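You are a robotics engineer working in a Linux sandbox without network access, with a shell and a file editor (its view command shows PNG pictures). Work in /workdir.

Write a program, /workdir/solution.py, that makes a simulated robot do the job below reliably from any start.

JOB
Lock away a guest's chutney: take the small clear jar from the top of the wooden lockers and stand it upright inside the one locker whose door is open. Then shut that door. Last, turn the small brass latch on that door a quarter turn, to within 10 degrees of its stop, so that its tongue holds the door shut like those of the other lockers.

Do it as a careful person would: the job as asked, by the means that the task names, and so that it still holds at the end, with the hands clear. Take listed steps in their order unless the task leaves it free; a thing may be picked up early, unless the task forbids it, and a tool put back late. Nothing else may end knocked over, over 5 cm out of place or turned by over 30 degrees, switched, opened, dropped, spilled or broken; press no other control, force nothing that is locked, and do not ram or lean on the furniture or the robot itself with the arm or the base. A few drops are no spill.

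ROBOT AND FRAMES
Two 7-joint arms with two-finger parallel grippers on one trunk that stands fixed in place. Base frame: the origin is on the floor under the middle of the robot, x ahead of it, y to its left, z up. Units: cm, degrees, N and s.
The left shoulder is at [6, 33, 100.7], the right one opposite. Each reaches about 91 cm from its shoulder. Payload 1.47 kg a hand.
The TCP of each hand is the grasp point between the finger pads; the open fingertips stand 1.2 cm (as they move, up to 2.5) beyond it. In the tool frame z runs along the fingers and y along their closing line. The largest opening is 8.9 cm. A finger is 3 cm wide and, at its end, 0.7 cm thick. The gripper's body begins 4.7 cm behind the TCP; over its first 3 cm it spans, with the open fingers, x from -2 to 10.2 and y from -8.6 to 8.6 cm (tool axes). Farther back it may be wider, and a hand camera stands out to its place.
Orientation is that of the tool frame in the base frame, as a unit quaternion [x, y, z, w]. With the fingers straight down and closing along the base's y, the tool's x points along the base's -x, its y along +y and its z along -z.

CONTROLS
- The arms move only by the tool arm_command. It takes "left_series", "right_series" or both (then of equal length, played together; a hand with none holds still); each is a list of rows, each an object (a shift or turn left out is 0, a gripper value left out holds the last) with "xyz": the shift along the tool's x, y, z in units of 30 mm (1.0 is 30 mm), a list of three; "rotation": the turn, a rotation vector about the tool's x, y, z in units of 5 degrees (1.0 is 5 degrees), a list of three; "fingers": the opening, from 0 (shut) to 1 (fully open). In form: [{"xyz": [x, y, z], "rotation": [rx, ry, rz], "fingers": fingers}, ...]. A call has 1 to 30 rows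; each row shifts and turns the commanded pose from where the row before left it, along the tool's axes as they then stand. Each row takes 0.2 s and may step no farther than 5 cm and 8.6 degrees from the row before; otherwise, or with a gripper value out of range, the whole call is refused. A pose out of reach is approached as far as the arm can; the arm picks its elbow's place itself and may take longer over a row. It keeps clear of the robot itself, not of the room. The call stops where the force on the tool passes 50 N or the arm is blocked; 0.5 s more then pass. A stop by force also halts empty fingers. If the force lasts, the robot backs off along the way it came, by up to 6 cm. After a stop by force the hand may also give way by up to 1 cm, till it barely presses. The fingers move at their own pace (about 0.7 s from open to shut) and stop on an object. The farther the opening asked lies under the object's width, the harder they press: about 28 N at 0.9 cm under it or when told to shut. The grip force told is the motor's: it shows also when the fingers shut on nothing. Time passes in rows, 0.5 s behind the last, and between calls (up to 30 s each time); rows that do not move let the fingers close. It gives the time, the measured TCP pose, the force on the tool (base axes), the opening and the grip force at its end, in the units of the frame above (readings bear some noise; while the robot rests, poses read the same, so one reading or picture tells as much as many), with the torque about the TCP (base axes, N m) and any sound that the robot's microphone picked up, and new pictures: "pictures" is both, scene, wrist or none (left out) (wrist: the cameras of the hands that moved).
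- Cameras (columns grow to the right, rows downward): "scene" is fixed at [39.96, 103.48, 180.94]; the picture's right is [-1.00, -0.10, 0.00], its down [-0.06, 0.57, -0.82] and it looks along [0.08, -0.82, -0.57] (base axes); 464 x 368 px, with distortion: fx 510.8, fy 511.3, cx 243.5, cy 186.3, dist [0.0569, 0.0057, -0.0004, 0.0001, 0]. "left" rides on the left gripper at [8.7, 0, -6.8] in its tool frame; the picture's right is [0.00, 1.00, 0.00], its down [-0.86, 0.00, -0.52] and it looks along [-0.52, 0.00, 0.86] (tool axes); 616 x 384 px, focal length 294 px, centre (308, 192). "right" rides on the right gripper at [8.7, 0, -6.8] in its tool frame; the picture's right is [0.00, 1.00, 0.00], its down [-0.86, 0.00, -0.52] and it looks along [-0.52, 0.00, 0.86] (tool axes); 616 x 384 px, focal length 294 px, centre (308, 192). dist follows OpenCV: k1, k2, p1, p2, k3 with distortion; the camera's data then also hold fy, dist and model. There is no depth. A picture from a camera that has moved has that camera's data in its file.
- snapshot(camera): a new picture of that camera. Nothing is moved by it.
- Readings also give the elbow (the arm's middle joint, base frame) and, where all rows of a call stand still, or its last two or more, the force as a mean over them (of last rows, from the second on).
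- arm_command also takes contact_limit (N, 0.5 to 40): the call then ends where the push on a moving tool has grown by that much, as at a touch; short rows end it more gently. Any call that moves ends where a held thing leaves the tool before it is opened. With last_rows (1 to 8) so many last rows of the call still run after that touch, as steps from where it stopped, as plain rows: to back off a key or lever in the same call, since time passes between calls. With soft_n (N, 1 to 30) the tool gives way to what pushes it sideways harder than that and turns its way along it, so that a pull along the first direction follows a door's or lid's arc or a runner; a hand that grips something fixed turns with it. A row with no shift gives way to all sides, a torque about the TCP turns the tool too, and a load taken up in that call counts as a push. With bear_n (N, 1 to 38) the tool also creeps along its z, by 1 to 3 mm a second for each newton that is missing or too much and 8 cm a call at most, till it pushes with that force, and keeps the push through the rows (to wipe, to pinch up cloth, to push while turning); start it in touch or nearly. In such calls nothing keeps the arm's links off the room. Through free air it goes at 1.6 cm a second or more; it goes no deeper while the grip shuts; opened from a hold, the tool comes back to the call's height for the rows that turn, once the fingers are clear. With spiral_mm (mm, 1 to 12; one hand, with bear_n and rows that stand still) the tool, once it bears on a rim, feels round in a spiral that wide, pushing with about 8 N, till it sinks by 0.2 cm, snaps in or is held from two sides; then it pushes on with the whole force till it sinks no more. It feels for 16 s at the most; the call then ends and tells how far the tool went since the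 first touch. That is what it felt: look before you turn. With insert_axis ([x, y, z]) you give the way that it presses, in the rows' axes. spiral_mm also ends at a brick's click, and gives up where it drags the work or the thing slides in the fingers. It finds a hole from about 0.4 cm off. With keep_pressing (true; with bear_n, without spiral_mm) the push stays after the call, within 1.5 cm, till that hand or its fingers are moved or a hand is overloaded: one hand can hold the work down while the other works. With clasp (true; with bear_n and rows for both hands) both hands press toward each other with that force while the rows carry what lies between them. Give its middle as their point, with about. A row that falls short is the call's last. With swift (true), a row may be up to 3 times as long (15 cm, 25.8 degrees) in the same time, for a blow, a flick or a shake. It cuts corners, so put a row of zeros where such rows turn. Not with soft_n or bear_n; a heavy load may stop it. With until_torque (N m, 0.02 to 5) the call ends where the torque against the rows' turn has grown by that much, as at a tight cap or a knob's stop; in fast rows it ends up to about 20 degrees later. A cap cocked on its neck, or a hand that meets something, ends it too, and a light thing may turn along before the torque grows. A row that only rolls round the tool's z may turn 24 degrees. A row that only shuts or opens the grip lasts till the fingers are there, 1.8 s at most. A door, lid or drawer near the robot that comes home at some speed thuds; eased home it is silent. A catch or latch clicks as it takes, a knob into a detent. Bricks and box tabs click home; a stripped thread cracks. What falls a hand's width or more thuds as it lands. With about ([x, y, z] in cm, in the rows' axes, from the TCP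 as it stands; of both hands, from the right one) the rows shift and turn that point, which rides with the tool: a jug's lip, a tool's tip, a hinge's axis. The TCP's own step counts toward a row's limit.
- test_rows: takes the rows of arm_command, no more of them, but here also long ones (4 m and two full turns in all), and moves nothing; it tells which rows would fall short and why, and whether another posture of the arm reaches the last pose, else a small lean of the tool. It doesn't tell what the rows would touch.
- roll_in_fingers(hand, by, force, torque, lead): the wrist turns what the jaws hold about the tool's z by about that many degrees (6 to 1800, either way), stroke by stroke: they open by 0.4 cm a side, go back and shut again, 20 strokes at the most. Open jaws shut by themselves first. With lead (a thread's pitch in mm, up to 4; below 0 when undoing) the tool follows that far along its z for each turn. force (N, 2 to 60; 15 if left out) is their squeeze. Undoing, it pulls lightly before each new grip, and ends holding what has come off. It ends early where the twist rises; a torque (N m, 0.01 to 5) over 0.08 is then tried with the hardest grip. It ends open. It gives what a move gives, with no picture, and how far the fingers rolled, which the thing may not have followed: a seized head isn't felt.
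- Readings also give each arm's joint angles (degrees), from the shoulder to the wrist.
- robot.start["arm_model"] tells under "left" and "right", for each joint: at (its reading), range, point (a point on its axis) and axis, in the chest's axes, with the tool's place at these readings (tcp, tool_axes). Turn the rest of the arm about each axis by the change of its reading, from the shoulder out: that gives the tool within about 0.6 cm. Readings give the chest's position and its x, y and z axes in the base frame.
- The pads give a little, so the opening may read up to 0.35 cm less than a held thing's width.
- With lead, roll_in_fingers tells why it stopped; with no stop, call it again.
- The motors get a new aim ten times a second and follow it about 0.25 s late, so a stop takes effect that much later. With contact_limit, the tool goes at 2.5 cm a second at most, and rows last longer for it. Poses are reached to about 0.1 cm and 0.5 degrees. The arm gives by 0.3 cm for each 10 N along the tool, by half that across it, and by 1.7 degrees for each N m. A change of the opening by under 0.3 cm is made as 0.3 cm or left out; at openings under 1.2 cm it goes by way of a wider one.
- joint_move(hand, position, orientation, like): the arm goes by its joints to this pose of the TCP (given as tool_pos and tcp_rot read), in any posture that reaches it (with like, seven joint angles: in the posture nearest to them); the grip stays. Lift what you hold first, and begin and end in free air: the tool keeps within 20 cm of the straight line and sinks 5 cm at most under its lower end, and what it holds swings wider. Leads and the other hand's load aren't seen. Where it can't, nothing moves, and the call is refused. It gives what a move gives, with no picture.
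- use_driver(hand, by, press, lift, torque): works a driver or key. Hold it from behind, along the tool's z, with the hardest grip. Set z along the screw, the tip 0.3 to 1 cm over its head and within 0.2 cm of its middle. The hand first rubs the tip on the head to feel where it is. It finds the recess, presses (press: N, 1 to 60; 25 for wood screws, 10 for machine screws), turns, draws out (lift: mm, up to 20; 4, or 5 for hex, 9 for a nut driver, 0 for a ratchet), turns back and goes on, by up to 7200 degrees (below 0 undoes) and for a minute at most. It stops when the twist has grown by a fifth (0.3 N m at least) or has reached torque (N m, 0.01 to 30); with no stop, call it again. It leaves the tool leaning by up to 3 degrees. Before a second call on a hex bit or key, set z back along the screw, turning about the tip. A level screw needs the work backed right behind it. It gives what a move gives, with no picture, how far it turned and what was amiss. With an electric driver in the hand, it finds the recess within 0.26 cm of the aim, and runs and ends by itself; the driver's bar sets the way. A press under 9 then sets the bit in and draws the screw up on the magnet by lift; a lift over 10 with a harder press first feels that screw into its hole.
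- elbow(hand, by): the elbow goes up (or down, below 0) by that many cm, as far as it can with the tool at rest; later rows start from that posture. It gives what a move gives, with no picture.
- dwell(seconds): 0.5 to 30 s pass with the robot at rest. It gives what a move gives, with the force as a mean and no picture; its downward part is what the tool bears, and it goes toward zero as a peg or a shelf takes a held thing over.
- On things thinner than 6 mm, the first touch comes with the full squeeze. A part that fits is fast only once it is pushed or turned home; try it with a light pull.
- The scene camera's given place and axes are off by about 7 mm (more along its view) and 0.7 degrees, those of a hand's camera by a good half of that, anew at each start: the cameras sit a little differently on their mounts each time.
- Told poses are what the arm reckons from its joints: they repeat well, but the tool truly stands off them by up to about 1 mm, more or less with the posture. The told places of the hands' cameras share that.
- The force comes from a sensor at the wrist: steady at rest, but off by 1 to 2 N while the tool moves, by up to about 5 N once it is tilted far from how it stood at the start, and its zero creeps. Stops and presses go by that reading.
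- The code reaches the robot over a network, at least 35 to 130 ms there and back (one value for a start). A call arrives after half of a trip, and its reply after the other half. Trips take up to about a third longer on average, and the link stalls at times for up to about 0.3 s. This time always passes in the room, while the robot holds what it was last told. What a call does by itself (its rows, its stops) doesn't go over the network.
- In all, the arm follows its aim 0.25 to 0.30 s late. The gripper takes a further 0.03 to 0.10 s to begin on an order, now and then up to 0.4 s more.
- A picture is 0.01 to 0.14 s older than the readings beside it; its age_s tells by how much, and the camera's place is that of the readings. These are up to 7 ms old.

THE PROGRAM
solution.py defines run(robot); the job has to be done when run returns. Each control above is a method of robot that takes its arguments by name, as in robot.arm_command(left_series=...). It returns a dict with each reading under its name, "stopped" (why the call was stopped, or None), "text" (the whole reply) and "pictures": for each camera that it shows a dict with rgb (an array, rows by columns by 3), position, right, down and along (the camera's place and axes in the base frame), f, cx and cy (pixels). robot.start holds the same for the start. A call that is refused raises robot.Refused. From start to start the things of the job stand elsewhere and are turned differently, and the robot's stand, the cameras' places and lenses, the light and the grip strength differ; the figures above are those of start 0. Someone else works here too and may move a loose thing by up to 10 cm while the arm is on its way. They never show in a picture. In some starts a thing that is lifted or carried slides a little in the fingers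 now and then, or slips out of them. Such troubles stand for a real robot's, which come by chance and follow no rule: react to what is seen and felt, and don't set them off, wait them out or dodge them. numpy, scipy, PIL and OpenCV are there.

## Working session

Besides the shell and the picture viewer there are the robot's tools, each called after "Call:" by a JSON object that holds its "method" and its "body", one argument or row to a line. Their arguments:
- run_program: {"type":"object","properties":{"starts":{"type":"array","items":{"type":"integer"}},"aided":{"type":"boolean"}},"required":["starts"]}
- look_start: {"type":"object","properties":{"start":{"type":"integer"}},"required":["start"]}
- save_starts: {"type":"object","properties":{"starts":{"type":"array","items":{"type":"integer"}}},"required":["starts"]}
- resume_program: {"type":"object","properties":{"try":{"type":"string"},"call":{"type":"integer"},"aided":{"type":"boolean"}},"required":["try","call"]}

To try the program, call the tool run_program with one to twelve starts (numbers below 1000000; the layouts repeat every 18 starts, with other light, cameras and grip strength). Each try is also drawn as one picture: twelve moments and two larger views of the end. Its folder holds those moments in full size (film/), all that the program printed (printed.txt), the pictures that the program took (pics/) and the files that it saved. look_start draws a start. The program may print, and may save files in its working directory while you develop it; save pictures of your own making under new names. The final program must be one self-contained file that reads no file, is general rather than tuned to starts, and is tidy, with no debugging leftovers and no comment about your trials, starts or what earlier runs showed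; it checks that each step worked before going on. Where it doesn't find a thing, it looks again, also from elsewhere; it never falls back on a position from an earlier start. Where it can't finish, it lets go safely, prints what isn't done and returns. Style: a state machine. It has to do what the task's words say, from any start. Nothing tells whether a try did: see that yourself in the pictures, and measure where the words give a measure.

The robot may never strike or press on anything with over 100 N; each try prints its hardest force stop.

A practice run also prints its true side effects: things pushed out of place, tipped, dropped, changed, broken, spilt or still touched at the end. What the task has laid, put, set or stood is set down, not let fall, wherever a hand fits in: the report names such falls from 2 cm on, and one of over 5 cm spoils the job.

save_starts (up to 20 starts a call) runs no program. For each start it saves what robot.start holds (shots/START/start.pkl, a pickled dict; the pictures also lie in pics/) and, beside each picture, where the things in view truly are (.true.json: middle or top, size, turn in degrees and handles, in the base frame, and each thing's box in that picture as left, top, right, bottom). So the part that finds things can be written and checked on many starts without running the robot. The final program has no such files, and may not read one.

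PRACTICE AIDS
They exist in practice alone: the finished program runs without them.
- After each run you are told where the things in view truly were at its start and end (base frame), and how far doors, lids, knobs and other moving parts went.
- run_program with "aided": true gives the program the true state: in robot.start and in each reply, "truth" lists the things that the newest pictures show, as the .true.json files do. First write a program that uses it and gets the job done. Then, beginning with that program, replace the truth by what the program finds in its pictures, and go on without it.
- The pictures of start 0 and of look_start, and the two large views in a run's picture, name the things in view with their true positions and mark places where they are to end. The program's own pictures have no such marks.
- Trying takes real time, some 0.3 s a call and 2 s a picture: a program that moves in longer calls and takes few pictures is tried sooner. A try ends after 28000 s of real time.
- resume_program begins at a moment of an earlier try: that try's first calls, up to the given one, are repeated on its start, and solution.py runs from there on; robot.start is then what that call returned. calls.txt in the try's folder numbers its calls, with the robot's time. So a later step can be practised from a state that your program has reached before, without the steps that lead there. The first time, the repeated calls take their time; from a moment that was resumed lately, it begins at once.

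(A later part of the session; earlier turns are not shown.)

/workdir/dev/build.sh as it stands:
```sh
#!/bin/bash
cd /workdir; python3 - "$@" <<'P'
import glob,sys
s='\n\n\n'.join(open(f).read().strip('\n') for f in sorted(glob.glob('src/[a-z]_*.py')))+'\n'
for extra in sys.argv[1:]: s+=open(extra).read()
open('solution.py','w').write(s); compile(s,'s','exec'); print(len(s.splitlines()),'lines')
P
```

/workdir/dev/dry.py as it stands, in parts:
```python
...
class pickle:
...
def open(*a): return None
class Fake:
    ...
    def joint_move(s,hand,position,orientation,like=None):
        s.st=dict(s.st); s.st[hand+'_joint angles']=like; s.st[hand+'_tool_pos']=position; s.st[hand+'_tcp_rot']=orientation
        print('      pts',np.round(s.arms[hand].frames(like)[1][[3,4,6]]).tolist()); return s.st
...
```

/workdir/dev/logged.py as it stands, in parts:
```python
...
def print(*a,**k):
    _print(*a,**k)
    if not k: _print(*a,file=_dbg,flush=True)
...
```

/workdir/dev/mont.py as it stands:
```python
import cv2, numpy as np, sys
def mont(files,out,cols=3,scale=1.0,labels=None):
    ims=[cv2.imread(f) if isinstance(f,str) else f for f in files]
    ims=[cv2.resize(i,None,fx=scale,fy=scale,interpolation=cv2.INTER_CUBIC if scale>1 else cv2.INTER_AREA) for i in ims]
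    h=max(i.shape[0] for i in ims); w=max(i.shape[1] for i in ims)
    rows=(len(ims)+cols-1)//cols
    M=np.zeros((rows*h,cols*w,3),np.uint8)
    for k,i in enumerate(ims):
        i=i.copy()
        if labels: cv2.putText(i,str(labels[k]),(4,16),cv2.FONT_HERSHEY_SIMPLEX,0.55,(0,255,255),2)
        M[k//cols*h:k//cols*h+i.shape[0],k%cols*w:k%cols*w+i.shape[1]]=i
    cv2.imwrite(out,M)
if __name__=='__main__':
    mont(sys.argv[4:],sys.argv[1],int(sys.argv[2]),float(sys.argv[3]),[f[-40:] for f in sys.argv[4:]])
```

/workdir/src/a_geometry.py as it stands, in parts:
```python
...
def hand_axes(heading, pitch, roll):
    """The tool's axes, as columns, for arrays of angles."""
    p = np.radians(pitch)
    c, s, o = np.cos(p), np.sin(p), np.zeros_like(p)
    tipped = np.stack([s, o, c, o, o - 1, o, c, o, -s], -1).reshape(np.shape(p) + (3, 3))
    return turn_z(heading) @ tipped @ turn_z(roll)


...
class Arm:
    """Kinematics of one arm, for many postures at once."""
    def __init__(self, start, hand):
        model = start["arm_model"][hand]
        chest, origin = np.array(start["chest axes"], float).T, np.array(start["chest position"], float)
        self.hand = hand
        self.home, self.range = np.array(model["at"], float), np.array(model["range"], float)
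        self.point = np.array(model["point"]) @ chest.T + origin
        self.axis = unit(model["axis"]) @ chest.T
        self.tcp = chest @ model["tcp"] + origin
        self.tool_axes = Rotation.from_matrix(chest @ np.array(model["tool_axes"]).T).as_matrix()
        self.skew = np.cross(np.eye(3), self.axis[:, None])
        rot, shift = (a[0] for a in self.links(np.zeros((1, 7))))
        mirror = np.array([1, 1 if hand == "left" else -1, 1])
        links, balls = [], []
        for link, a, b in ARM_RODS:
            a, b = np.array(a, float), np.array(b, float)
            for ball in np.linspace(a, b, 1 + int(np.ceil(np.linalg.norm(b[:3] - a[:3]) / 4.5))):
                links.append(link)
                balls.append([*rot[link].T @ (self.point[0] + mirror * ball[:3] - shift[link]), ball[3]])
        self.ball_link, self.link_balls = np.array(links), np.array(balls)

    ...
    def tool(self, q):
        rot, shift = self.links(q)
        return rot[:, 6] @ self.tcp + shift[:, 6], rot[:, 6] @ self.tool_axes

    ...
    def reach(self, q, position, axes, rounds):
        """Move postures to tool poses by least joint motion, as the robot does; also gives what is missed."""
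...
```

Call:
{"method": "run_program", "body": {
  "starts": [2,8,12,14,15,17],
  "aided": true
}}

```text
start 2: the program ran to its end; ended at 149 s after 99 calls; force stops 0; side effects: none; picture: runs/011_start2/film.png
truly, at the start (base frame, cm): chutney jar middle [66.7, -6.8, 110.5], turned 105.0 degrees; room one locker top [71.8, 3.0, 73.6], turned 0.0 degrees; room one locker door middle [42.5, 15.7, 88.8], turned to 85.0 degrees (shut 0.0, open 95.0); room one locker latch middle [30.5, 15.3, 92.3], turned to 90.0 degrees (shut 0.0, open 90.0)
truly, at the end (base frame, cm): room one locker door middle [58.2, 3.2, 88.8], turned to -0.0 degrees (shut 0.0, open 95.0); room one locker latch middle [57.6, -9.1, 92.6], turned to 0.1 degrees (shut 0.0, open 90.0)
truly, parts that move: room one locker door turns from 0 (shut) to 95 (open) degrees: 85 at the start, -0 to 85 on the way, -0 at the end; room one locker latch turns from 0 (shut) to 90 (open) degrees: 90 at the start, -0 to 90 on the way, 0.1 at the end; room five drawer slides from 0 (shut) to 89 (open) mm: 0 at the start, 0 to 0 on the way, 0 at the end; room three drawer slides from 0 (shut) to 89 (open) mm: 0 at the start, 0 to 0 on the way, 0 at the end; room seven drawer slides from 0 (shut) to 89 (open) mm: 0 at the start, 0 to 0 on the way, 0 at the end; room one drawer slides from 0 (shut) to 89 (open) mm: 0 at the start, 0 to 0 on the way, 0 at the end; room two locker door turns from 0 (shut) to 95 (open) degrees: 0 at the start, 0 to 0 on the way, 0 at the end; room two locker latch turns from 0 (shut) to 90 (open) degrees: 0 at the start, 0 to 0 on the way, 0 at the end
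Lockers at (57.2, 18.0), turned 0.1; door 1 is open by 85.
Jar at [  9.4 -24.9] on the lockers.
Jar upright at [ 14.2 -15. ] in the locker.
Done: the jar is locked away.

start 8: the program ran to its end; ended at 160 s after 105 calls; force stops 0; side effects: none; picture: runs/011_start8/film.png
truly, at the start (base frame, cm): chutney jar middle [60.7, 38.4, 110.5], turned -104.0 degrees; room one locker top [66.8, 38.0, 73.6], turned 0.0 degrees; room one locker door middle [37.5, 50.7, 88.8], turned to 85.0 degrees (shut 0.0, open 95.0); room one locker latch middle [25.5, 50.3, 92.3], turned to 90.0 degrees (shut 0.0, open 90.0); room three drawer middle [69.1, -0.7, 131.7], slid to 0.0 (shut 0.0, open 8.9); room two locker latch middle [52.6, -4.1, 92.6], turned to 0.0 degrees (shut 0.0, open 90.0); room seven drawer middle [69.1, -0.7, 114.3], slid to 0.0 (shut 0.0, open 8.9); room one drawer middle [69.1, -0.7, 140.4], slid to 0.0 (shut 0.0, open 8.9); room two locker door middle [53.2, 8.2, 88.8], turned to 0.0 degrees (shut 0.0, open 95.0); room six drawer middle [69.1, -20.9, 123.0], slid to 0.0 (shut 0.0, open 8.9); room four drawer middle [69.1, -20.9, 131.7], slid to 0.0 (shut 0.0, open 8.9); room eight drawer middle [69.1, -20.9, 114.3], slid to 0.0 (shut 0.0, open 8.9)
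truly, at the end (base frame, cm): chutney jar middle [65.9, 40.3, 78.5], turned -109.0 degrees; room one locker top [66.8, 38.0, 73.6], turned 0.0 degrees; room one locker door middle [53.2, 38.2, 88.8], turned to -0.0 degrees (shut 0.0, open 95.0); room one locker latch middle [52.6, 25.9, 92.6], turned to -0.0 degrees (shut 0.0, open 90.0)
truly, parts that move: room one locker door turns from 0 (shut) to 95 (open) degrees: 85 at the start, -0 to 85 on the way, -0 at the end; room one locker latch turns from 0 (shut) to 90 (open) degrees: 90 at the start, -0 to 90 on the way, -0 at the end; room three drawer slides from 0 (shut) to 89 (open) mm: 0 at the start, 0 to 0 on the way, 0 at the end; room two locker latch turns from 0 (shut) to 90 (open) degrees: 0 at the start, 0 to 0 on the way, 0 at the end; room seven drawer slides from 0 (shut) to 89 (open) mm: 0 at the start, 0 to 0 on the way, 0 at the end; room one drawer slides from 0 (shut) to 89 (open) mm: 0 at the start, 0 to 0 on the way, 0 at the end; room two locker door turns from 0 (shut) to 95 (open) degrees: 0 at the start, 0 to 0 on the way, 0 at the end; room six drawer slides from 0 (shut) to 89 (open) mm: 0 at the start, 0 to 0 on the way, 0 at the end
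Lockers at (52.2, 52.8), turned -0.2; door 1 is open by 85.
Jar at [  8.2 -14.6] on the lockers.
Jar upright at [ 13.6 -12.7] in the locker.
Done: the jar is locked away.

start 12: the program ran to its end; ended at 148 s after 121 calls; force stops 0; side effects: none; picture: runs/011_start12/film.png
truly, at the start (base frame, cm): chutney jar middle [19.8, -78.6, 110.5], turned 71.0 degrees; room one locker door middle [50.7, -42.5, 88.8], turned to 85.0 degrees (shut 0.0, open 95.0); room one locker latch middle [50.3, -30.5, 92.3], turned to 90.0 degrees (shut 0.0, open 90.0); room five drawer middle [-0.7, -74.1, 123.0], slid to 0.0 (shut 0.0, open 8.9); room three drawer middle [-0.7, -74.1, 131.7], slid to 0.0 (shut 0.0, open 8.9); jackfruit tin middle [30.4, -71.8, 111.1], turned -90.0 degrees; room seven drawer middle [-0.7, -74.1, 114.3], slid to 0.0 (shut 0.0, open 8.9); room one drawer middle [-0.7, -74.1, 140.4], slid to 0.0 (shut 0.0, open 8.9); room two locker door middle [8.2, -58.2, 88.8], turned to 0.0 degrees (shut 0.0, open 95.0); room six drawer middle [-20.9, -74.1, 123.0], slid to 0.0 (shut 0.0, open 8.9); room four drawer middle [-20.9, -74.1, 131.7], slid to 0.0 (shut 0.0, open 8.9); room eight drawer middle [-20.9, -74.1, 114.3], slid to 0.0 (shut 0.0, open 8.9); room two drawer middle [-20.9, -74.1, 140.4], slid to 0.0 (shut 0.0, open 8.9)
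truly, at the end (base frame, cm): chutney jar middle [19.8, -78.6, 110.5], turned 71.0 degrees; room one locker door middle [50.7, -42.5, 88.8], turned to 85.0 degrees (shut 0.0, open 95.0); room one locker latch middle [50.3, -30.5, 92.3], turned to 90.0 degrees (shut 0.0, open 90.0); jackfruit tin middle [30.4, -71.8, 111.1], turned -90.0 degrees; room five drawer middle [-0.7, -74.1, 123.0], slid to 0.0 (shut 0.0, open 8.9); room three drawer middle [-0.7, -74.1, 131.7], slid to 0.0 (shut 0.0, open 8.9); room seven drawer middle [-0.7, -74.1, 114.3], slid to 0.0 (shut 0.0, open 8.9); room one drawer middle [-0.7, -74.1, 140.4], slid to 0.0 (shut 0.0, open 8.9); room two locker door middle [8.2, -58.2, 88.8], turned to 0.0 degrees (shut 0.0, open 95.0); room six drawer middle [-20.9, -74.1, 123.0], slid to 0.0 (shut 0.0, open 8.9); room two locker latch middle [-4.1, -57.6, 92.6], turned to 0.0 degrees (shut 0.0, open 90.0); room four drawer middle [-20.9, -74.1, 131.7], slid to 0.0 (shut 0.0, open 8.9); room eight drawer middle [-20.9, -74.1, 114.3], slid to 0.0 (shut 0.0, open 8.9)
truly, parts that move: room one locker door turns from 0 (shut) to 95 (open) degrees: 85 at the start, 85 to 85 on the way, 85 at the end; room one locker latch turns from 0 (shut) to 90 (open) degrees: 90 at the start, 90 to 90 on the way, 90 at the end; room five drawer slides from 0 (shut) to 89 (open) mm: 0 at the start, 0 to 0 on the way, 0 at the end; room three drawer slides from 0 (shut) to 89 (open) mm: 0 at the start, 0 to 0 on the way, 0 at the end; room seven drawer slides from 0 (shut) to 89 (open) mm: 0 at the start, 0 to 0 on the way, 0 at the end; room one drawer slides from 0 (shut) to 89 (open) mm: 0 at the start, 0 to 0 on the way, 0 at the end; room two locker door turns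 from 0 (shut) to 95 (open) degrees: 0 at the start, 0 to 0 on the way, 0 at the end; room six drawer slides from 0 (shut) to 89 (open) mm: 0 at the start, 0 to 0 on the way, 0 at the end
Lockers at (53.0, -57.2), turned -90.1; door 1 is open by 85.
Jar at [ 21.3 -33.1] on the lockers.
Setback in trying to take the jar: it isn't where it was.
Jar at [ 21.4 -33.1] on the lockers.
Setback in trying to take the jar: it isn't where it was.
Jar at [ 21.4 -33.1] on the lockers.
Setback in trying to take the jar: it isn't where it was.
Jar at [ 21.4 -33.1] on the lockers.
Setback in trying to take the jar: it isn't where it was.
Jar at [ 21.4 -33.1] on the lockers.
Setback in trying to take the jar: it isn't where it was.
Jar at [ 21.4 -33.1] on the lockers.
Setback in trying to take the jar: it isn't where it was.
Not done: the jar is not in the locker; the door is not shut; the latch is not turned.

start 14: the program ran to its end; ended at 16 s after 12 calls; force stops 0; side effects: none; picture: runs/011_start14/film.png
truly, at the start (base frame, cm): chutney jar middle [63.4, -16.6, 110.5], turned 72.0 degrees; room one locker top [71.8, 3.0, 73.6], turned 0.0 degrees; room one locker door middle [42.5, 15.7, 88.8], turned to 85.0 degrees (shut 0.0, open 95.0); room one locker latch middle [30.5, 15.3, 92.3], turned to 90.0 degrees (shut 0.0, open 90.0)
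truly, at the end (base frame, cm): chutney jar middle [63.4, -16.6, 110.5], turned 72.0 degrees; room one locker top [71.8, 3.0, 73.6], turned 0.0 degrees; room one locker door middle [42.5, 15.7, 88.8], turned to 85.0 degrees (shut 0.0, open 95.0); room one locker latch middle [30.5, 15.3, 92.3], turned to 90.0 degrees (shut 0.0, open 90.0); jackfruit tin middle [80.6, 9.0, 111.1], turned 0.0 degrees; room three drawer middle [74.1, -35.7, 131.7], slid to 0.0 (shut 0.0, open 8.9); room one drawer middle [74.1, -35.7, 140.4], slid to 0.0 (shut 0.0, open 8.9)
truly, parts that move: room one locker door turns from 0 (shut) to 95 (open) degrees: 85 at the start, 85 to 85 on the way, 85 at the end; room one locker latch turns from 0 (shut) to 90 (open) degrees: 90 at the start, 90 to 90 on the way, 90 at the end; room four drawer slides from 0 (shut) to 89 (open) mm: 0 at the start, 0 to 0 on the way, 0 at the end; room three drawer slides from 0 (shut) to 89 (open) mm: 0 at the start, 0 to 0 on the way, 0 at the end; room six drawer slides from 0 (shut) to 89 (open) mm: 0 at the start, 0 to 0 on the way, 0 at the end; room five drawer slides from 0 (shut) to 89 (open) mm: 0 at the start, 0 to 0 on the way, 0 at the end; room one drawer slides from 0 (shut) to 89 (open) mm: 0 at the start, 0 to 0 on the way, 0 at the end; room eight drawer slides from 0 (shut) to 89 (open) mm: 0 at the start, 0 to 0 on the way, 0 at the end
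Lockers at (56.9, 18.1), turned 0.3; door 1 is open by 85.
Setback in trying to find the jar: the right arm didn't keep to its route (another posture).
Not done: the jar is not in the locker; the door is not shut; the latch is not turned.

start 15: the program ran to its end; ended at 150 s after 105 calls; force stops 0; side effects: none; picture: runs/011_start15/film.png
truly, at the start (base frame, cm): chutney jar middle [69.6, 21.5, 110.5], turned 92.0 degrees; room one locker top [66.8, 43.0, 73.6], turned 0.0 degrees; room one locker door middle [37.5, 55.7, 88.8], turned to 85.0 degrees (shut 0.0, open 95.0); room one locker latch middle [25.5, 55.3, 92.3], turned to 90.0 degrees (shut 0.0, open 90.0); room three locker latch middle [52.6, -29.1, 92.6], turned to 0.0 degrees (shut 0.0, open 90.0); room six drawer middle [69.1, -15.9, 123.0], slid to 0.0 (shut 0.0, open 8.9); room four drawer middle [69.1, -15.9, 131.7], slid to 0.0 (shut 0.0, open 8.9); room eight drawer middle [69.1, -15.9, 114.3], slid to 0.0 (shut 0.0, open 8.9)
truly, at the end (base frame, cm): room one locker door middle [53.2, 43.2, 88.8], turned to 0.0 degrees (shut 0.0, open 95.0); room one locker latch middle [52.6, 30.9, 92.6], turned to 0.0 degrees (shut 0.0, open 90.0)
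truly, parts that move: room one locker door turns from 0 (shut) to 95 (open) degrees: 85 at the start, -0 to 85 on the way, 0 at the end; room one locker latch turns from 0 (shut) to 90 (open) degrees: 90 at the start, -0 to 90 on the way, 0 at the end; room three locker latch turns from 0 (shut) to 90 (open) degrees: 0 at the start, 0 to 0 on the way, 0 at the end; room six drawer slides from 0 (shut) to 89 (open) mm: 0 at the start, 0 to 0 on the way, 0 at the end; room four drawer slides from 0 (shut) to 89 (open) mm: 0 at the start, 0 to 0 on the way, 0 at the end; room eight drawer slides from 0 (shut) to 89 (open) mm: 0 at the start, 0 to 0 on the way, 0 at the end; room three locker door turns from 0 (shut) to 95 (open) degrees: 0 at the start, 0 to 0 on the way, 0 at the end; room three drawer slides from 0 (shut) to 89 (open) mm: 0 at the start, 0 to 0 on the way, 0 at the end
Lockers at (52.2, 58.0), turned -0.0; door 1 is open by 85.
Jar at [ 17.5 -36.7] on the lockers.
Jar upright at [ 13.3 -15.6] in the locker.
Setback in trying to shut the door: the left arm didn't keep to its route (another posture).
Done: the jar is locked away.

start 17: the program ran to its end; ended at 112 s after 87 calls; force stops 0; side effects: none; picture: runs/011_start17/film.png
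truly, at the start (base frame, cm): chutney jar middle [81.2, 10.8, 110.5], turned 124.0 degrees; room one locker top [71.8, 3.0, 73.6], turned 0.0 degrees; room one locker door middle [42.5, 15.7, 88.8], turned to 85.0 degrees (shut 0.0, open 95.0); room one locker latch middle [30.5, 15.3, 92.3], turned to 90.0 degrees (shut 0.0, open 90.0); jackfruit tin middle [71.8, 15.4, 111.1], turned 0.0 degrees; room two locker door middle [58.2, -26.8, 88.8], turned to 0.0 degrees (shut 0.0, open 95.0); room five drawer middle [74.1, -35.7, 123.0], slid to 0.0 (shut 0.0, open 8.9); room three drawer middle [74.1, -35.7, 131.7], slid to 0.0 (shut 0.0, open 8.9); room seven drawer middle [74.1, -35.7, 114.3], slid to 0.0 (shut 0.0, open 8.9)
truly, at the end (base frame, cm): chutney jar middle [81.2, 10.8, 110.5], turned 124.0 degrees; room one locker door middle [42.5, 15.7, 88.8], turned to 85.0 degrees (shut 0.0, open 95.0); room one locker latch middle [30.5, 15.3, 92.3], turned to 90.0 degrees (shut 0.0, open 90.0); jackfruit tin middle [71.8, 15.4, 111.1], turned 0.0 degrees
truly, parts that move: room one locker door turns from 0 (shut) to 95 (open) degrees: 85 at the start, 85 to 85 on the way, 85 at the end; room one locker latch turns from 0 (shut) to 90 (open) degrees: 90 at the start, 90 to 90 on the way, 90 at the end; room two locker door turns from 0 (shut) to 95 (open) degrees: 0 at the start, 0 to 0 on the way, 0 at the end; room five drawer slides from 0 (shut) to 89 (open) mm: 0 at the start, 0 to 0 on the way, 0 at the end; room three drawer slides from 0 (shut) to 89 (open) mm: 0 at the start, 0 to 0 on the way, 0 at the end; room seven drawer slides from 0 (shut) to 89 (open) mm: 0 at the start, 0 to 0 on the way, 0 at the end; room one drawer slides from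 0 (shut) to 89 (open) mm: 0 at the start, 0 to 0 on the way, 0 at the end; room two locker latch turns from 0 (shut) to 90 (open) degrees: 0 at the start, 0 to 0 on the way, 0 at the end
Lockers at (57.2, 17.9), turned -0.2; door 1 is open by 85.
Jar at [23.8 -7. ] on the lockers.
Setback in trying to take the jar: the way on isn't clear.
Jar at [23.9 -6.9] on the lockers.
Setback in trying to take the jar: it isn't where it was.
Jar at [23.9 -6.9] on the lockers.
Setback in trying to take the jar: it isn't where it was.
Jar at [23.9 -6.9] on the lockers.
Setback in trying to take the jar: it isn't where it was.
Jar at [23.8 -7. ] on the lockers.
Setback in trying to take the jar: it isn't where it was.
Jar at [23.8 -7. ] on the lockers.
Setback in trying to take the jar: it isn't where it was.
Not done: the jar is not in the locker; the door is not shut; the latch is not turned.
```

```bash
cd /workdir; for s in 12 14 15 17; do echo "#### $s"; head -30 runs/011_start$s/dbg.txt | cut -c1-190; done; grep -h hold runs/011_start{2,8,15}/dbg.txt; python3 - <<'P'
import pickle,numpy as np
np.set_printoptions(precision=1,suppress=True,linewidth=200)
for run in ('011_start14','011_start15'):
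  log=pickle.load(open(f'runs/{run}/log.pkl','rb'))
  for i,(n,k,r) in enumerate(log):
    if n=='joint_move':
        q=np.array(r[k['hand']+'_joint angles']); d=q-np.array(k['like'])
        if np.abs(d).max()>8: print(run,i,k['hand'],np.array(k['like']),d)
P
```

```text
#### 12
== survey call 1 t 0.0
Lockers at (53.0, -57.2), turned -90.1; door 1 is open by 85.
== seek call 1 t 0.0
Jar at [ 21.3 -33.1] on the lockers.
== fetch call 1 t 0.0
   plan right [-22.72  48.77   0.09  10.8   -6.69  11.67] [-59.95 -26.04  10.4  107.97 -32.15  78.58  64.08] 12.5 2.3
Setback in trying to take the jar: it isn't where it was.
== seek call 24 t 31.8
Jar at [ 21.4 -33.1] on the lockers.
== fetch call 26 t 31.8
   plan right [-22.97  46.1    0.37  10.09  -6.45  12.  ] [-72.95 -29.31  19.78 111.42 -28.45  73.75  62.06] 13.6 1.8
Setback in trying to take the jar: it isn't where it was.
== seek call 44 t 54.9
Jar at [ 21.4 -33.1] on the lockers.
== fetch call 46 t 54.9
   plan right [-21.37  46.14   0.08  11.81  -7.49  12.  ] [-67.76 -29.65  15.83 112.36 -30.16  73.62  61.92] 14.4 1.6
Setback in trying to take the jar: it isn't where it was.
== seek call 64 t 78.5
Jar at [ 21.4 -33.1] on the lockers.
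== fetch call 66 t 78.5
   plan right [-20.93  48.81   0.     9.17  -6.    10.45] [-65.23 -27.66  13.   109.32 -29.18  75.89  60.23] 13.3 1.8
Setback in trying to take the jar: it isn't where it was.
== seek call 84 t 102.4
Jar at [ 21.4 -33.1] on the lockers.
== fetch call 86 t 102.4
   plan right [-23.97  51.21   0.    12.88  -6.9   10.68] [-77.91 -25.49  21.54 104.65 -23.39  77.83  58.12] 13.3 2.1
Setback in trying to take the jar: it isn't where it was.
== seek call 102 t 124.9
Jar at [ 21.4 -33.1] on the lockers.
== fetch call 104 t 124.9
#### 14
== survey call 1 t 0.0
Lockers at (56.9, 18.1), turned 0.3; door 1 is open by 85.
== seek call 1 t 0.0
   plan right [-0.15 52.09 45.17] [ 25.26 -20.87  21.6  105.15 -51.16  51.75  65.98] 1.6 5.0
Setback in trying to find the jar: the right arm didn't keep to its route (another posture).
== give_up call 13 t 15.8
Not done: the jar is not in the locker; the door is not shut; the latch is not turned.
#### 15
== survey call 1 t 0.0
Lockers at (52.2, 58.0), turned -0.0; door 1 is open by 85.
== seek call 1 t 0.0
Jar at [ 17.5 -36.7] on the lockers.
== fetch call 1 t 0.0
   plan left [-47.35  46.37   7.76  13.54  -1.34   0.88  -0.56] [ 24.82   0.2  -32.29  88.55  37.7   67.61 -62.14] 13.2 2.0
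== carry call 23 t 24.5
   hold [ 17.04 -36.15 115.16] [-0.07 -0.04 -0.25] [np.float64(0.78), np.float64(0.84), np.float64(0.78), np.float64(0.78)] 6.16
   hold [ 15.04 -33.96 116.41] [-0.11 -0.04 -0.18] [np.float64(0.69), np.float64(0.78), np.float64(0.66), np.float64(0.66)] 6.16
   hold [ -6.95 -46.24 116.25] [ 0.04 -0.22 -0.34] [np.float64(0.24), np.float64(0.3), np.float64(0.3), np.float64(0.3)] 6.12
   hold [ -7.   -17.57 110.52] [ 0.01 -0.09 -0.75] [np.float64(0.42), np.float64(0.39), np.float64(0.45), np.float64(0.48)] 6.12
   hold [ -6.92 -17.55  85.91] [ 0.04 -0.04 -2.02] [np.float64(0.59), np.float64(0.59), np.float64(0.57), np.float64(0.59)] 6.12
   hold [ 13.28 -16.27  85.35] [-0.14  0.02 -3.14] [np.float64(0.17), np.float64(0.21), np.float64(0.21), np.float64(0.2)] 5.28
== set_down call 35 t 43.4
   hold [ 13.28 -16.27  85.35] [-0.14  0.   -3.13] [np.float64(0.23), np.float64(0.2), np.float64(0.17), np.float64(0.21)] 5.28
   STOPPED 36 arm_command stopped in row 7 (left hand): the force on the tool changed by as much as was asked; the commanded pose now li 45.8
   hold [ 13.29 -16.23  84.37] [ 0.02 -0.05 -3.6 ] [np.float64(0.23), np.float64(0.21), np.float64(0.21), np.float64(0.23)] 5.28
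== seek call 43 t 51.7
Jar upright at [ 13.3 -15.6] in the locker.
== shut call 43 t 51.7
   plan left [ 19.08   7.37 -26.37  10.    14.6  -54.53] [  74.35  -52.78 -128.3    73.62   23.2   124.13  -64.88] 4.9 4.0
Setback in trying to shut the door: the left arm didn't keep to its route (another posture).
== shut call 48 t 59.8
   plan left [ 20.77   1.15 -29.93  16.52  10.94 129.13] [-61.92  42.98 -18.33  63.74  42.35 144.16  80.66] 4.9 3.7
   STOPPED 57 arm_command stopped in row 10 (left hand): the force on the tool changed by as much as was asked; the commanded pose now l 85.0
== latch call 59 t 86.7
   plan left [-10.48   0.21   4.5 ] [ 88.63 102.87 -45.37 167.19  56.01 -81.76  92.3 ] 17.2 2.3
   STOPPED 92 arm_command stopped in row 3 (left hand): the torque grew by the amount asked; the commanded pose is now the measured one 131.8
== clear call 96 t 135.0
Done: the jar is locked away.
#### 17
== survey call 1 t 0.0
Lockers at (57.2, 17.9), turned -0.2; door 1 is open by 85.
== seek call 1 t 0.0
Jar at [23.8 -7. ] on the lockers.
== fetch call 1 t 0.0
   plan left [-18.58  45.19   0.24  12.05 -23.     1.73] [12.11 13.14  4.18 75.39  1.58 46.76 -3.6 ] 13.0 1.2
Setback in trying to take the jar: the way on isn't clear.
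== seek call 25 t 36.2
Jar at [23.9 -6.9] on the lockers.
== fetch call 27 t 36.2
   plan left [-15.71  45.17   0.28   9.39 -27.85   1.47] [-29.61  22.73  62.16  73.83 -31.73  51.28  16.62] 12.2 1.2
Setback in trying to take the jar: it isn't where it was.
== seek call 38 t 51.7
Jar at [23.9 -6.9] on the lockers.
== fetch call 40 t 51.7
   plan left [-15.71  45.17   0.14  11.89 -29.92   1.38] [-29.96  22.94  62.76  73.83 -32.17  51.41  16.82] 11.4 1.2
Setback in trying to take the jar: it isn't where it was.
== seek call 49 t 65.0
Jar at [23.9 -6.9] on the lockers.
== fetch call 51 t 65.0
   plan left [-17.91  45.29   0.1   10.14 -27.48   1.08] [-37.32  35.97  84.6   71.68 -52.36  59.57  22.13] 11.8 1.2
Setback in trying to take the jar: it isn't where it was.
== seek call 66 t 85.5
Jar at [23.8 -7. ] on the lockers.
== fetch call 68 t 85.5
   plan left [-20.66  45.12   0.34  10.29 -27.3    2.7 ] [-35.38  25.97  69.59  73.97 -32.15  51.53  11.01] 11.8 1.2
Setback in trying to take the jar: it isn't where it was.
== seek call 77 t 99.4
Jar at [23.8 -7. ] on the lockers.
== fetch call 79 t 99.4
   hold [  9.35 -25.16 114.44] [ 0.07 -0.02 -0.14] [np.float64(0.78), np.float64(0.84), np.float64(0.84), np.float64(0.84)] 6.16
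   hold [  7.59 -27.61 115.16] [ 0.05 -0.01 -0.14] [np.float64(0.82), np.float64(0.8), np.float64(0.78), np.float64(0.82)] 6.16
   hold [ -6.95 -29.48 115.23] [ 0.08  0.13 -0.25] [np.float64(0.6), np.float64(0.62), np.float64(0.62), np.float64(0.6)] 6.16
   hold [ -7.1  -17.   109.69] [ 0.04  0.13 -0.23] [np.float64(0.58), np.float64(0.66), np.float64(0.64), np.float64(0.58)] 6.12
   hold [ -7.04 -17.    84.67] [-0.04  0.02 -0.15] [np.float64(0.52), np.float64(0.52), np.float64(0.52), np.float64(0.5)] 6.12
   hold [ 13.52 -15.2   82.56] [-0.06  0.01 -0.3 ] [np.float64(0.72), np.float64(0.64), np.float64(0.68), np.float64(0.66)] 6.12
   hold [ 13.52 -15.2   82.56] [-0.07 -0.04 -0.31] [np.float64(0.66), np.float64(0.7), np.float64(0.72), np.float64(0.74)] 6.12
   hold [ 13.49 -15.21  79.67] [-0.05  0.01 -0.3 ] [np.float64(0.82), np.float64(0.78), np.float64(0.8), np.float64(0.8)] 6.12
   hold [  8.08 -14.76 115.11] [ 0.17 -0.07 -0.3 ] [np.float64(0.89), np.float64(0.83), np.float64(0.89), np.float64(0.89)] 6.16
   hold [  5.28 -15.6  115.8 ] [ 0.09 -0.14 -0.24] [np.float64(0.69), np.float64(0.77), np.float64(0.77), np.float64(0.77)] 6.16
   hold [ -6.94 -18.   115.83] [ 0.12 -0.08 -0.26] [np.float64(0.49), np.float64(0.51), np.float64(0.49), np.float64(0.43)] 6.16
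   hold [ -6.92 -15.07 110.45] [ 0.12 -0.08 -0.31] [np.float64(0.49), np.float64(0.49), np.float64(0.49), np.float64(0.49)] 6.16
   hold [ -6.93 -14.87  85.42] [ 0.07 -0.14 -0.24] [np.float64(0.66), np.float64(0.63), np.float64(0.6), np.float64(0.66)] 6.16
   hold [ 13.17 -12.65  83.4 ] [ 0.11 -0.13 -0.34] [np.float64(0.24), np.float64(0.37), np.float64(0.37), np.float64(0.08)] 6.16
   hold [ 13.17 -12.65  83.4 ] [ 0.09 -0.13 -0.32] [np.float64(0.46), np.float64(0.37), np.float64(0.42), np.float64(0.06)] 6.16
   hold [ 13.16 -12.64  80.14] [ 0.12 -0.11 -0.31] [np.float64(0.83), np.float64(0.81), np.float64(0.83), np.float64(0.81)] 6.16
   hold [ 17.04 -36.15 115.16] [-0.07 -0.04 -0.25] [np.float64(0.78), np.float64(0.84), np.float64(0.78), np.float64(0.78)] 6.16
   hold [ 15.04 -33.96 116.41] [-0.11 -0.04 -0.18] [np.float64(0.69), np.float64(0.78), np.float64(0.66), np.float64(0.66)] 6.16
   hold [ -6.95 -46.24 116.25] [ 0.04 -0.22 -0.34] [np.float64(0.24), np.float64(0.3), np.float64(0.3), np.float64(0.3)] 6.12
   hold [ -7.   -17.57 110.52] [ 0.01 -0.09 -0.75] [np.float64(0.42), np.float64(0.39), np.float64(0.45), np.float64(0.48)] 6.12
   hold [ -6.92 -17.55  85.91] [ 0.04 -0.04 -2.02] [np.float64(0.59), np.float64(0.59), np.float64(0.57), np.float64(0.59)] 6.12
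   hold [ 13.28 -16.27  85.35] [-0.14  0.02 -3.14] [np.float64(0.17), np.float64(0.21), np.float64(0.21), np.float64(0.2)] 5.28
   hold [ 13.28 -16.27  85.35] [-0.14  0.   -3.13] [np.float64(0.23), np.float64(0.2), np.float64(0.17), np.float64(0.21)] 5.28
   hold [ 13.29 -16.23  84.37] [ 0.02 -0.05 -3.6 ] [np.float64(0.23), np.float64(0.21), np.float64(0.21), np.float64(0.23)] 5.28
011_start14 9 right [ 25.3 -20.9  21.6 105.1 -51.2  51.7  66. ] [ 59.9   0.6 -42.9  -2.1 -20.6  16.9   8.4]
011_start15 45 left [  4.2 -70.6 -38.  159.8   2.  -10.5 -10.9] [-26.5  29.9  -4.4 -14.  -83.3 -30.3  86.3]
```

```bash
cd /workdir; python3 - <<'P'
import pickle,numpy as np
np.set_printoptions(precision=1,suppress=True,linewidth=200)
for run,rg in (('011_start14',range(1,13)),('011_start15',range(42,48))):
  log=pickle.load(open(f'runs/{run}/log.pkl','rb'))
  for i in rg:
    if i>=len(log): break
    n,k,r=log[i]
    if n=='joint_move':
        q=np.array(r[k['hand']+'_joint angles']); d=q-np.array(k['like'])
        print(run,i,r['time'],k['hand'],np.array(k['position']),np.array(k['like']),d, r['text'].split('chest axes')[1][60:].replace('\n',' | '))
    else: print(run,i,n)
log=pickle.load(open(f'runs/011_start14/log.pkl','rb')); print(log[0][2]['arm_model']['right']['range'])
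P
cut -c1-60 runs/011_start14/calls.txt; ls runs/011_start12/pics | head -40 | tr '\n' ' '; ls runs/011_start17/pics | grep png | head -30 | tr '\n' ' ';  ls runs/011_start15/pics | grep png | head -30 | tr '\n' ' '
```

```text
011_start14 1 3.2 left [ 38.4  27.3 128.9] [  51.6  -19.1  -27.8   77.9   -9.4  115.1 -138.7] [-1.   0.3  0.4 -0.1  0.6  0.  -0.6] , 1.0]]
011_start14 2 4.5 left [ 37.3  38.  131.6] [  25.3  -19.3  -22.3   74.3   -7.5  116.1 -138.7] [-0.1  0.1  0.2 -0.  -0.1  0.  -0.3] 
011_start14 3 5.8 left [ 32.9  47.1 134.2] [  -1.   -19.4  -16.7   70.8   -5.7  117.  -138.7] [ 0.9 -0.2 -0.6  0.2 -0.1  0.   0.6] 
011_start14 4 7.1 left [ 26.3  53.8 136.6] [ -27.4  -19.6  -11.1   67.2   -3.8  118.  -138.7] [ 2.  -0.3 -1.1  0.1 -0.5 -0.1  0.6] , 1.0]]
011_start14 5 8.3 left [ 18.5  57.8 138.7] [ -53.7  -19.8   -5.6   63.6   -1.9  119.  -138.7] [ 4.2  0.1 -2.  -0.3 -1.4  0.3  1.2] 
011_start14 6 9.6 left [ 10.6  59.2 140.7] [ -80.   -20.     0.    60.     0.   120.  -138.7] [ 5.   0.2 -2.3 -0.4 -1.7  0.3  1.2] 
011_start14 7 10.9 right [ 41.7 -46.8 130.8] [ -6.5 -17.6  -1.3  83.4 -19.9  99.3 117.4] [-3.8  0.4  2.6 -0.5  1.2  0.2 -1. ] , 1.0]]
011_start14 8 12.2 right [ 51.4 -28.9 133.1] [  9.4 -19.2  10.2  94.3 -35.5  75.5  91.7] [-0.6  0.1  0.4 -0.4  0.2  0.3 -0.2] 
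011_start14 9 14.4 right [ 46.5  -1.9 134.1] [ 25.3 -20.9  21.6 105.1 -51.2  51.7  66. ] [ 59.9   0.6 -42.9  -2.1 -20.6  16.9   8.4] 
011_start14 10 arm_command
011_start14 11 snapshot
011_start14 12 snapshot
011_start15 42 snapshot
011_start15 43 arm_command
011_start15 44 57.5 left [ 46.   48.7 111.3] [ -1.3 -43.4 -23.6 166.4  -4.2 -15.5  -4.3] [-0.1 -0.3  0.3 -0.3  0.6  0.7 -0.4] , 1.0]]
011_start15 45 59.8 left [ 35.7  58.  127. ] [  4.2 -70.6 -38.  159.8   2.  -10.5 -10.9] [-26.5  29.9  -4.4 -14.  -83.3 -30.3  86.3] 
011_start15 46 snapshot
011_start15 47 snapshot
[[-175.0, 175.0], [-116.0, 118.0], [-175.0, 175.0], [-3.0, 181.0], [-175.0, 175.0], [-95.0, 178.0], [-175.0, 175.0]]
1 3.2 s joint_move
2 4.5 s joint_move
3 5.8 s joint_move
4 7.1 s joint_move
5 8.3 s joint_move
6 9.6 s joint_move
7 10.9 s joint_move
8 12.2 s joint_move
9 14.4 s joint_move
10 15.8 s arm_command
11 15.9 s snapshot
12 15.9 s snapshot
000_left.json 000_left.png 000_right.json 000_right.png 000_scene.json 000_scene.png 010_scene.json 010_scene.png 011_right.json 011_right.png 013_right.json 013_right.png 015_right.json 015_right.png 017_right.json 017_right.png 020_right.json 020_right.png 022_right.json 022_right.png 024_scene.json 024_scene.png 025_right.json 025_right.png 027_scene.json 027_scene.png 028_right.json 028_right.png 032_scene.json 032_scene.png 033_right.json 033_right.png 035_right.json 035_right.png 037_right.json 037_right.png 039_right.json 039_right.png 041_right.json 041_right.png 000_left.png 000_right.png 000_scene.png 014_scene.png 015_left.png 017_left.png 019_left.png 022_left.png 024_left.png 026_scene.png 027_left.png 029_scene.png 030_left.png 036_scene.png 037_left.png 039_left.png 041_scene.png 042_left.png 043_scene.png 044_left.png 048_scene.png 049_left.png 051_left.png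 053_scene.png 054_left.png 055_scene.png 056_left.png 061_scene.png 062_left.png 064_left.png 000_left.png 000_right.png 000_scene.png 013_scene.png 014_left.png 016_left.png 018_left.png 020_left.png 022_left.png 025_left.png 028_left.png 030_left.png 033_left.png 035_left.png 038_left.png 040_left.png 041_left.png 044_left.png 047_left.png 050_left.png 055_scene.png 056_left.png 087_left.png 089_left.png 115_left.png 
```

```bash
cd /workdir; cat > dev/jm.py <<'P'


def run(robot):
    np.set_printoptions(precision=1,suppress=True,linewidth=200)
    import pickle
    start=pickle.load(open('/workdir/runs/011_start14/log.pkl','rb'))[0][2] if False else None
    arm=Arm({**MODEL},'right')
    def jm(q,tag):
        q=np.array(q,float); p,a=(x[0] for x in arm.tool(q[None]))
        try:
            r=robot.joint_move(hand='right',position=p.tolist(),orientation=Rotation.from_matrix(a).as_quat().tolist(),like=q.tolist())
            print(tag,r['time'],p,np.array(r['right_joint angles'])-q,r['stopped'],r['right_contact_force'])
        except robot.Refused as e: print(tag,'REFUSED',p,e)
    A=np.array([9.4,-19.2,10.2,94.3,-35.5,75.5,91.7]); B=np.array([25.3,-20.9,21.6,105.1,-51.2,51.7,66.])
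    jm(B,'B'); jm(B,'B again'); jm(A,'A'); jm(A+.5*(B-A),'mid'); jm(A+.75*(B-A),'3/4'); jm(B,'B'); jm(A,'A')
    jm(B+[0,5,0,0,0,0,0],'B q2+5'); jm(A,'A'); jm(B+[0,0,0,0,0,0,20],'B q7+20'); jm(A,'A'); jm(B+[0,0,0,0,0,0,-20],'B q7-20'); jm(A,'A')
    jm(B+[-10,0,0,0,0,0,0],'B q1-10'); jm(A,'A')
    for p in ([68,-20,104],[74,-35,125],[90,-20,125]):
        q,m=arm.reach(A[None],np.array([p],float),hand_axes(np.array([0.]),np.array([40.]),np.array([0.])),30)
        jm(q[0],f'into {p} {m}'); jm(A,'A')
P
python3 - <<'P'
import pickle
s=pickle.load(open('/workdir/runs/011_start14/log.pkl','rb'))[0][2]
open('/workdir/dev/jm_model.py','w').write('\nMODEL='+repr({k:s[k] for k in ('arm_model','chest axes','chest position')})+'\n')
P
dev/build.sh dev/jm_model.py dev/jm.py
python3 dev/mont.py dev/a.png 3 0.7 runs/011_start12/pics/0{11,17,20,22}_right.png runs/011_start17/pics/0{37,39}_left.png runs/011_start15/pics/0{30,38,40}_left.png
```

```text
1421 lines
```

Call:
{"method": "resume_program", "body": {
  "try": "011_start14",
  "call": 8,
  "aided": true
}}

```text
start 14: the program ran to its end; ended at 52 s after 21 calls; force stops 3, the hardest at 59 N; side effects: none; picture: runs/012_start14/film.png
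truly, at the start (base frame, cm): chutney jar middle [63.4, -16.6, 110.5], turned 72.0 degrees; room one locker top [71.8, 3.0, 73.6], turned 0.0 degrees; room one locker door middle [42.5, 15.7, 88.8], turned to 85.0 degrees (shut 0.0, open 95.0); room one locker latch middle [30.5, 15.3, 92.3], turned to 90.0 degrees (shut 0.0, open 90.0)
truly, at the end (base frame, cm): chutney jar middle [63.2, -16.2, 110.5], turned 76.0 degrees; room one locker top [71.8, 3.0, 73.6], turned 0.0 degrees; room one locker door middle [42.5, 15.7, 88.8], turned to 85.0 degrees (shut 0.0, open 95.0); room one locker latch middle [30.5, 15.3, 92.3], turned to 90.0 degrees (shut 0.0, open 90.0); room three drawer middle [74.1, -35.7, 131.7], slid to -0.0 (shut 0.0, open 8.9); room one drawer middle [74.1, -35.7, 140.4], slid to -0.0 (shut 0.0, open 8.9); room five drawer middle [74.1, -35.7, 123.0], slid to -0.0 (shut 0.0, open 8.9); room five key middle [76.9, -35.7, 122.1], turned -90.0 degrees; room seven drawer middle [74.1, -35.7, 114.3], slid to -0.0 (shut 0.0, open 8.9); room seven key middle [76.9, -35.7, 113.4], turned -90.0 degrees; room four drawer middle [74.1, -55.9, 131.7], slid to 0.0 (shut 0.0, open 8.9); room six drawer middle [74.1, -55.9, 123.0], slid to 0.0 (shut 0.0, open 8.9); room eight drawer middle [74.1, -55.9, 114.3], slid to 0.0 (shut 0.0, open 8.9); room eight key middle [76.9, -55.9, 113.4], turned -90.0 degrees; room two locker latch middle [57.6, -39.1, 92.6], turned to 0.0 degrees (shut 0.0, open 90.0); room two locker door middle [58.2, -26.8, 88.8], turned to 0.0 degrees (shut 0.0, open 95.0)
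truly, parts that move: room one locker door turns from 0 (shut) to 95 (open) degrees: 85 at the start, 85 to 85 on the way, 85 at the end; room one locker latch turns from 0 (shut) to 90 (open) degrees: 90 at the start, 90 to 90 on the way, 90 at the end; room four drawer slides from 0 (shut) to 89 (open) mm: 0 at the start, 0 to 0 on the way, 0 at the end; room three drawer slides from 0 (shut) to 89 (open) mm: 0 at the start, 0 to 0 on the way, -0 at the end; room six drawer slides from 0 (shut) to 89 (open) mm: 0 at the start, 0 to 0 on the way, 0 at the end; room five drawer slides from 0 (shut) to 89 (open) mm: 0 at the start, 0 to 0 on the way, -0 at the end; room one drawer slides from 0 (shut) to 89 (open) mm: 0 at the start, 0 to 0 on the way, -0 at the end; room eight drawer slides from 0 (shut) to 89 (open) mm: 0 at the start, 0 to 0 on the way, 0 at the end
B 14.5 [ 46.5  -1.8 134.2] [ 60.3   0.6 -43.2  -2.  -21.   16.9   8.3] None [0.1, 0.0, -0.2]
B again 16.4 [ 46.5  -1.8 134.2] [-1.  -0.2  0.6  0.1  0.5 -0.4 -0.2] None [0.4, -0.3, 0.2]
A 18.5 [ 51.4 -28.9 133. ] [-1.3 -0.1  0.8  0.1  0.6 -0.4 -0.4] None [0.2, 0.0, -0.4]
mid 20.4 [ 51.4 -15.8 134.1] [-3.  -0.4  2.   0.2  1.4 -0.7 -0.6] None [0.2, 0.0, -0.1]
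3/4 21.4 [ 49.6  -8.8 134.3] [-1.5 -0.2  1.1  0.1  0.5 -0.3 -0.2] None [0.2, -0.4, 0.0]
B 22.3 [ 46.5  -1.8 134.2] [-2.2 -0.5  1.5  0.4  0.9 -0.7 -0.4] None [0.1, -0.1, -0.3]
A 23.8 [ 51.4 -28.9 133. ] [-2.6 -0.2  1.6  0.1  1.  -0.4 -0.9] None [0.3, -0.4, -0.2]
B q2+5 25.0 [ 48.9  -0.7 129.7] [ 0.8  0.2 -0.5  0.  -0.4  0.3  0.2] None [0.8, -0.3, -0.1]
A 26.3 [ 51.4 -28.9 133. ] [ 0.8 -0.3 -0.9  0.3 -0.2 -0.2 -0.1] None [0.3, -0.5, 0.1]
B q7+20 28.3 [ 46.5  -1.8 134.2] [ 46.4   1.5 -33.6  -1.5 -16.3  12.4   7. ] None [0.0, -0.2, -0.3]
A 31.1 [ 51.4 -28.9 133. ] [ 0.2 -0.2 -0.1  0.4 -0.3 -0.4  0. ] None [0.2, 0.0, -0.2]
B q7-20 33.6 [ 46.5  -1.8 134.2] [ 72.9  -1.8 -51.3  -2.2 -25.5  21.4   9.6] None [0.4, 0.0, -0.1]
A 36.2 [ 51.4 -28.9 133. ] [ 0.5 -0.1 -0.5  0.1  0.  -0.1 -0.2] None [0.2, -0.2, 0.0]
B q1-10 38.4 [ 51.3  -9.3 134.2] [ 25.7   2.1 -18.4  -0.9  -9.9   7.1   4.8] None [0.1, 0.0, -0.3]
A 40.5 [ 51.4 -28.9 133. ] [-0.3 -0.1  0.2  0.1 -0.1 -0.2  0.1] None [0.2, -0.3, -0.3]
into [68, -20, 104] [0.] 42.5 [ 68. -20. 104.] [-5.9 -5.7  6.8 -6.6  9.1 11.6  1.9] stopped (right hand): the force on the tool passed its limit at 54 N (the readings are from after the stop); the commanded pose is now the measured one [-7.2, 0.7, -2.1]
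A 44.4 [ 51.4 -28.9 133. ] [-2.2 -0.2  1.7  0.2  0.5 -0.4 -0.3] None [-0.1, 0.1, 0.0]
into [74, -35, 125] [0.] 46.6 [ 74. -35. 125.] [ -9.  -11.2  16.3   8.8 -11.3   3.8  24.5] stopped (right hand): the force on the tool passed its limit at 52 N (the readings are from after the stop); the commanded pose is now the measured one [-11.1, -0.7, -2.9]
A 48.9 [ 51.4 -28.9 133. ] [ 0.3 -0.2 -0.4  0.3  0.  -0.4  0. ] None [0.4, -0.2, 0.0]
into [90, -20, 125] [6.4] 50.6 [ 84.5 -20.9 121.9] [ -0.9 -54.4   6.9  70.6 -18.3  -8.   45.8] stopped (right hand): the force on the tool passed its limit at 59 N (the readings are from after the stop); the commanded pose is now the measured one [-11.4, -0.6, -2.1]
A 52.1 [ 51.4 -28.9 133. ] [ 1.1  0.  -1.   0.  -0.1  0.   0. ] None [0.4, -0.3, -0.3]
```

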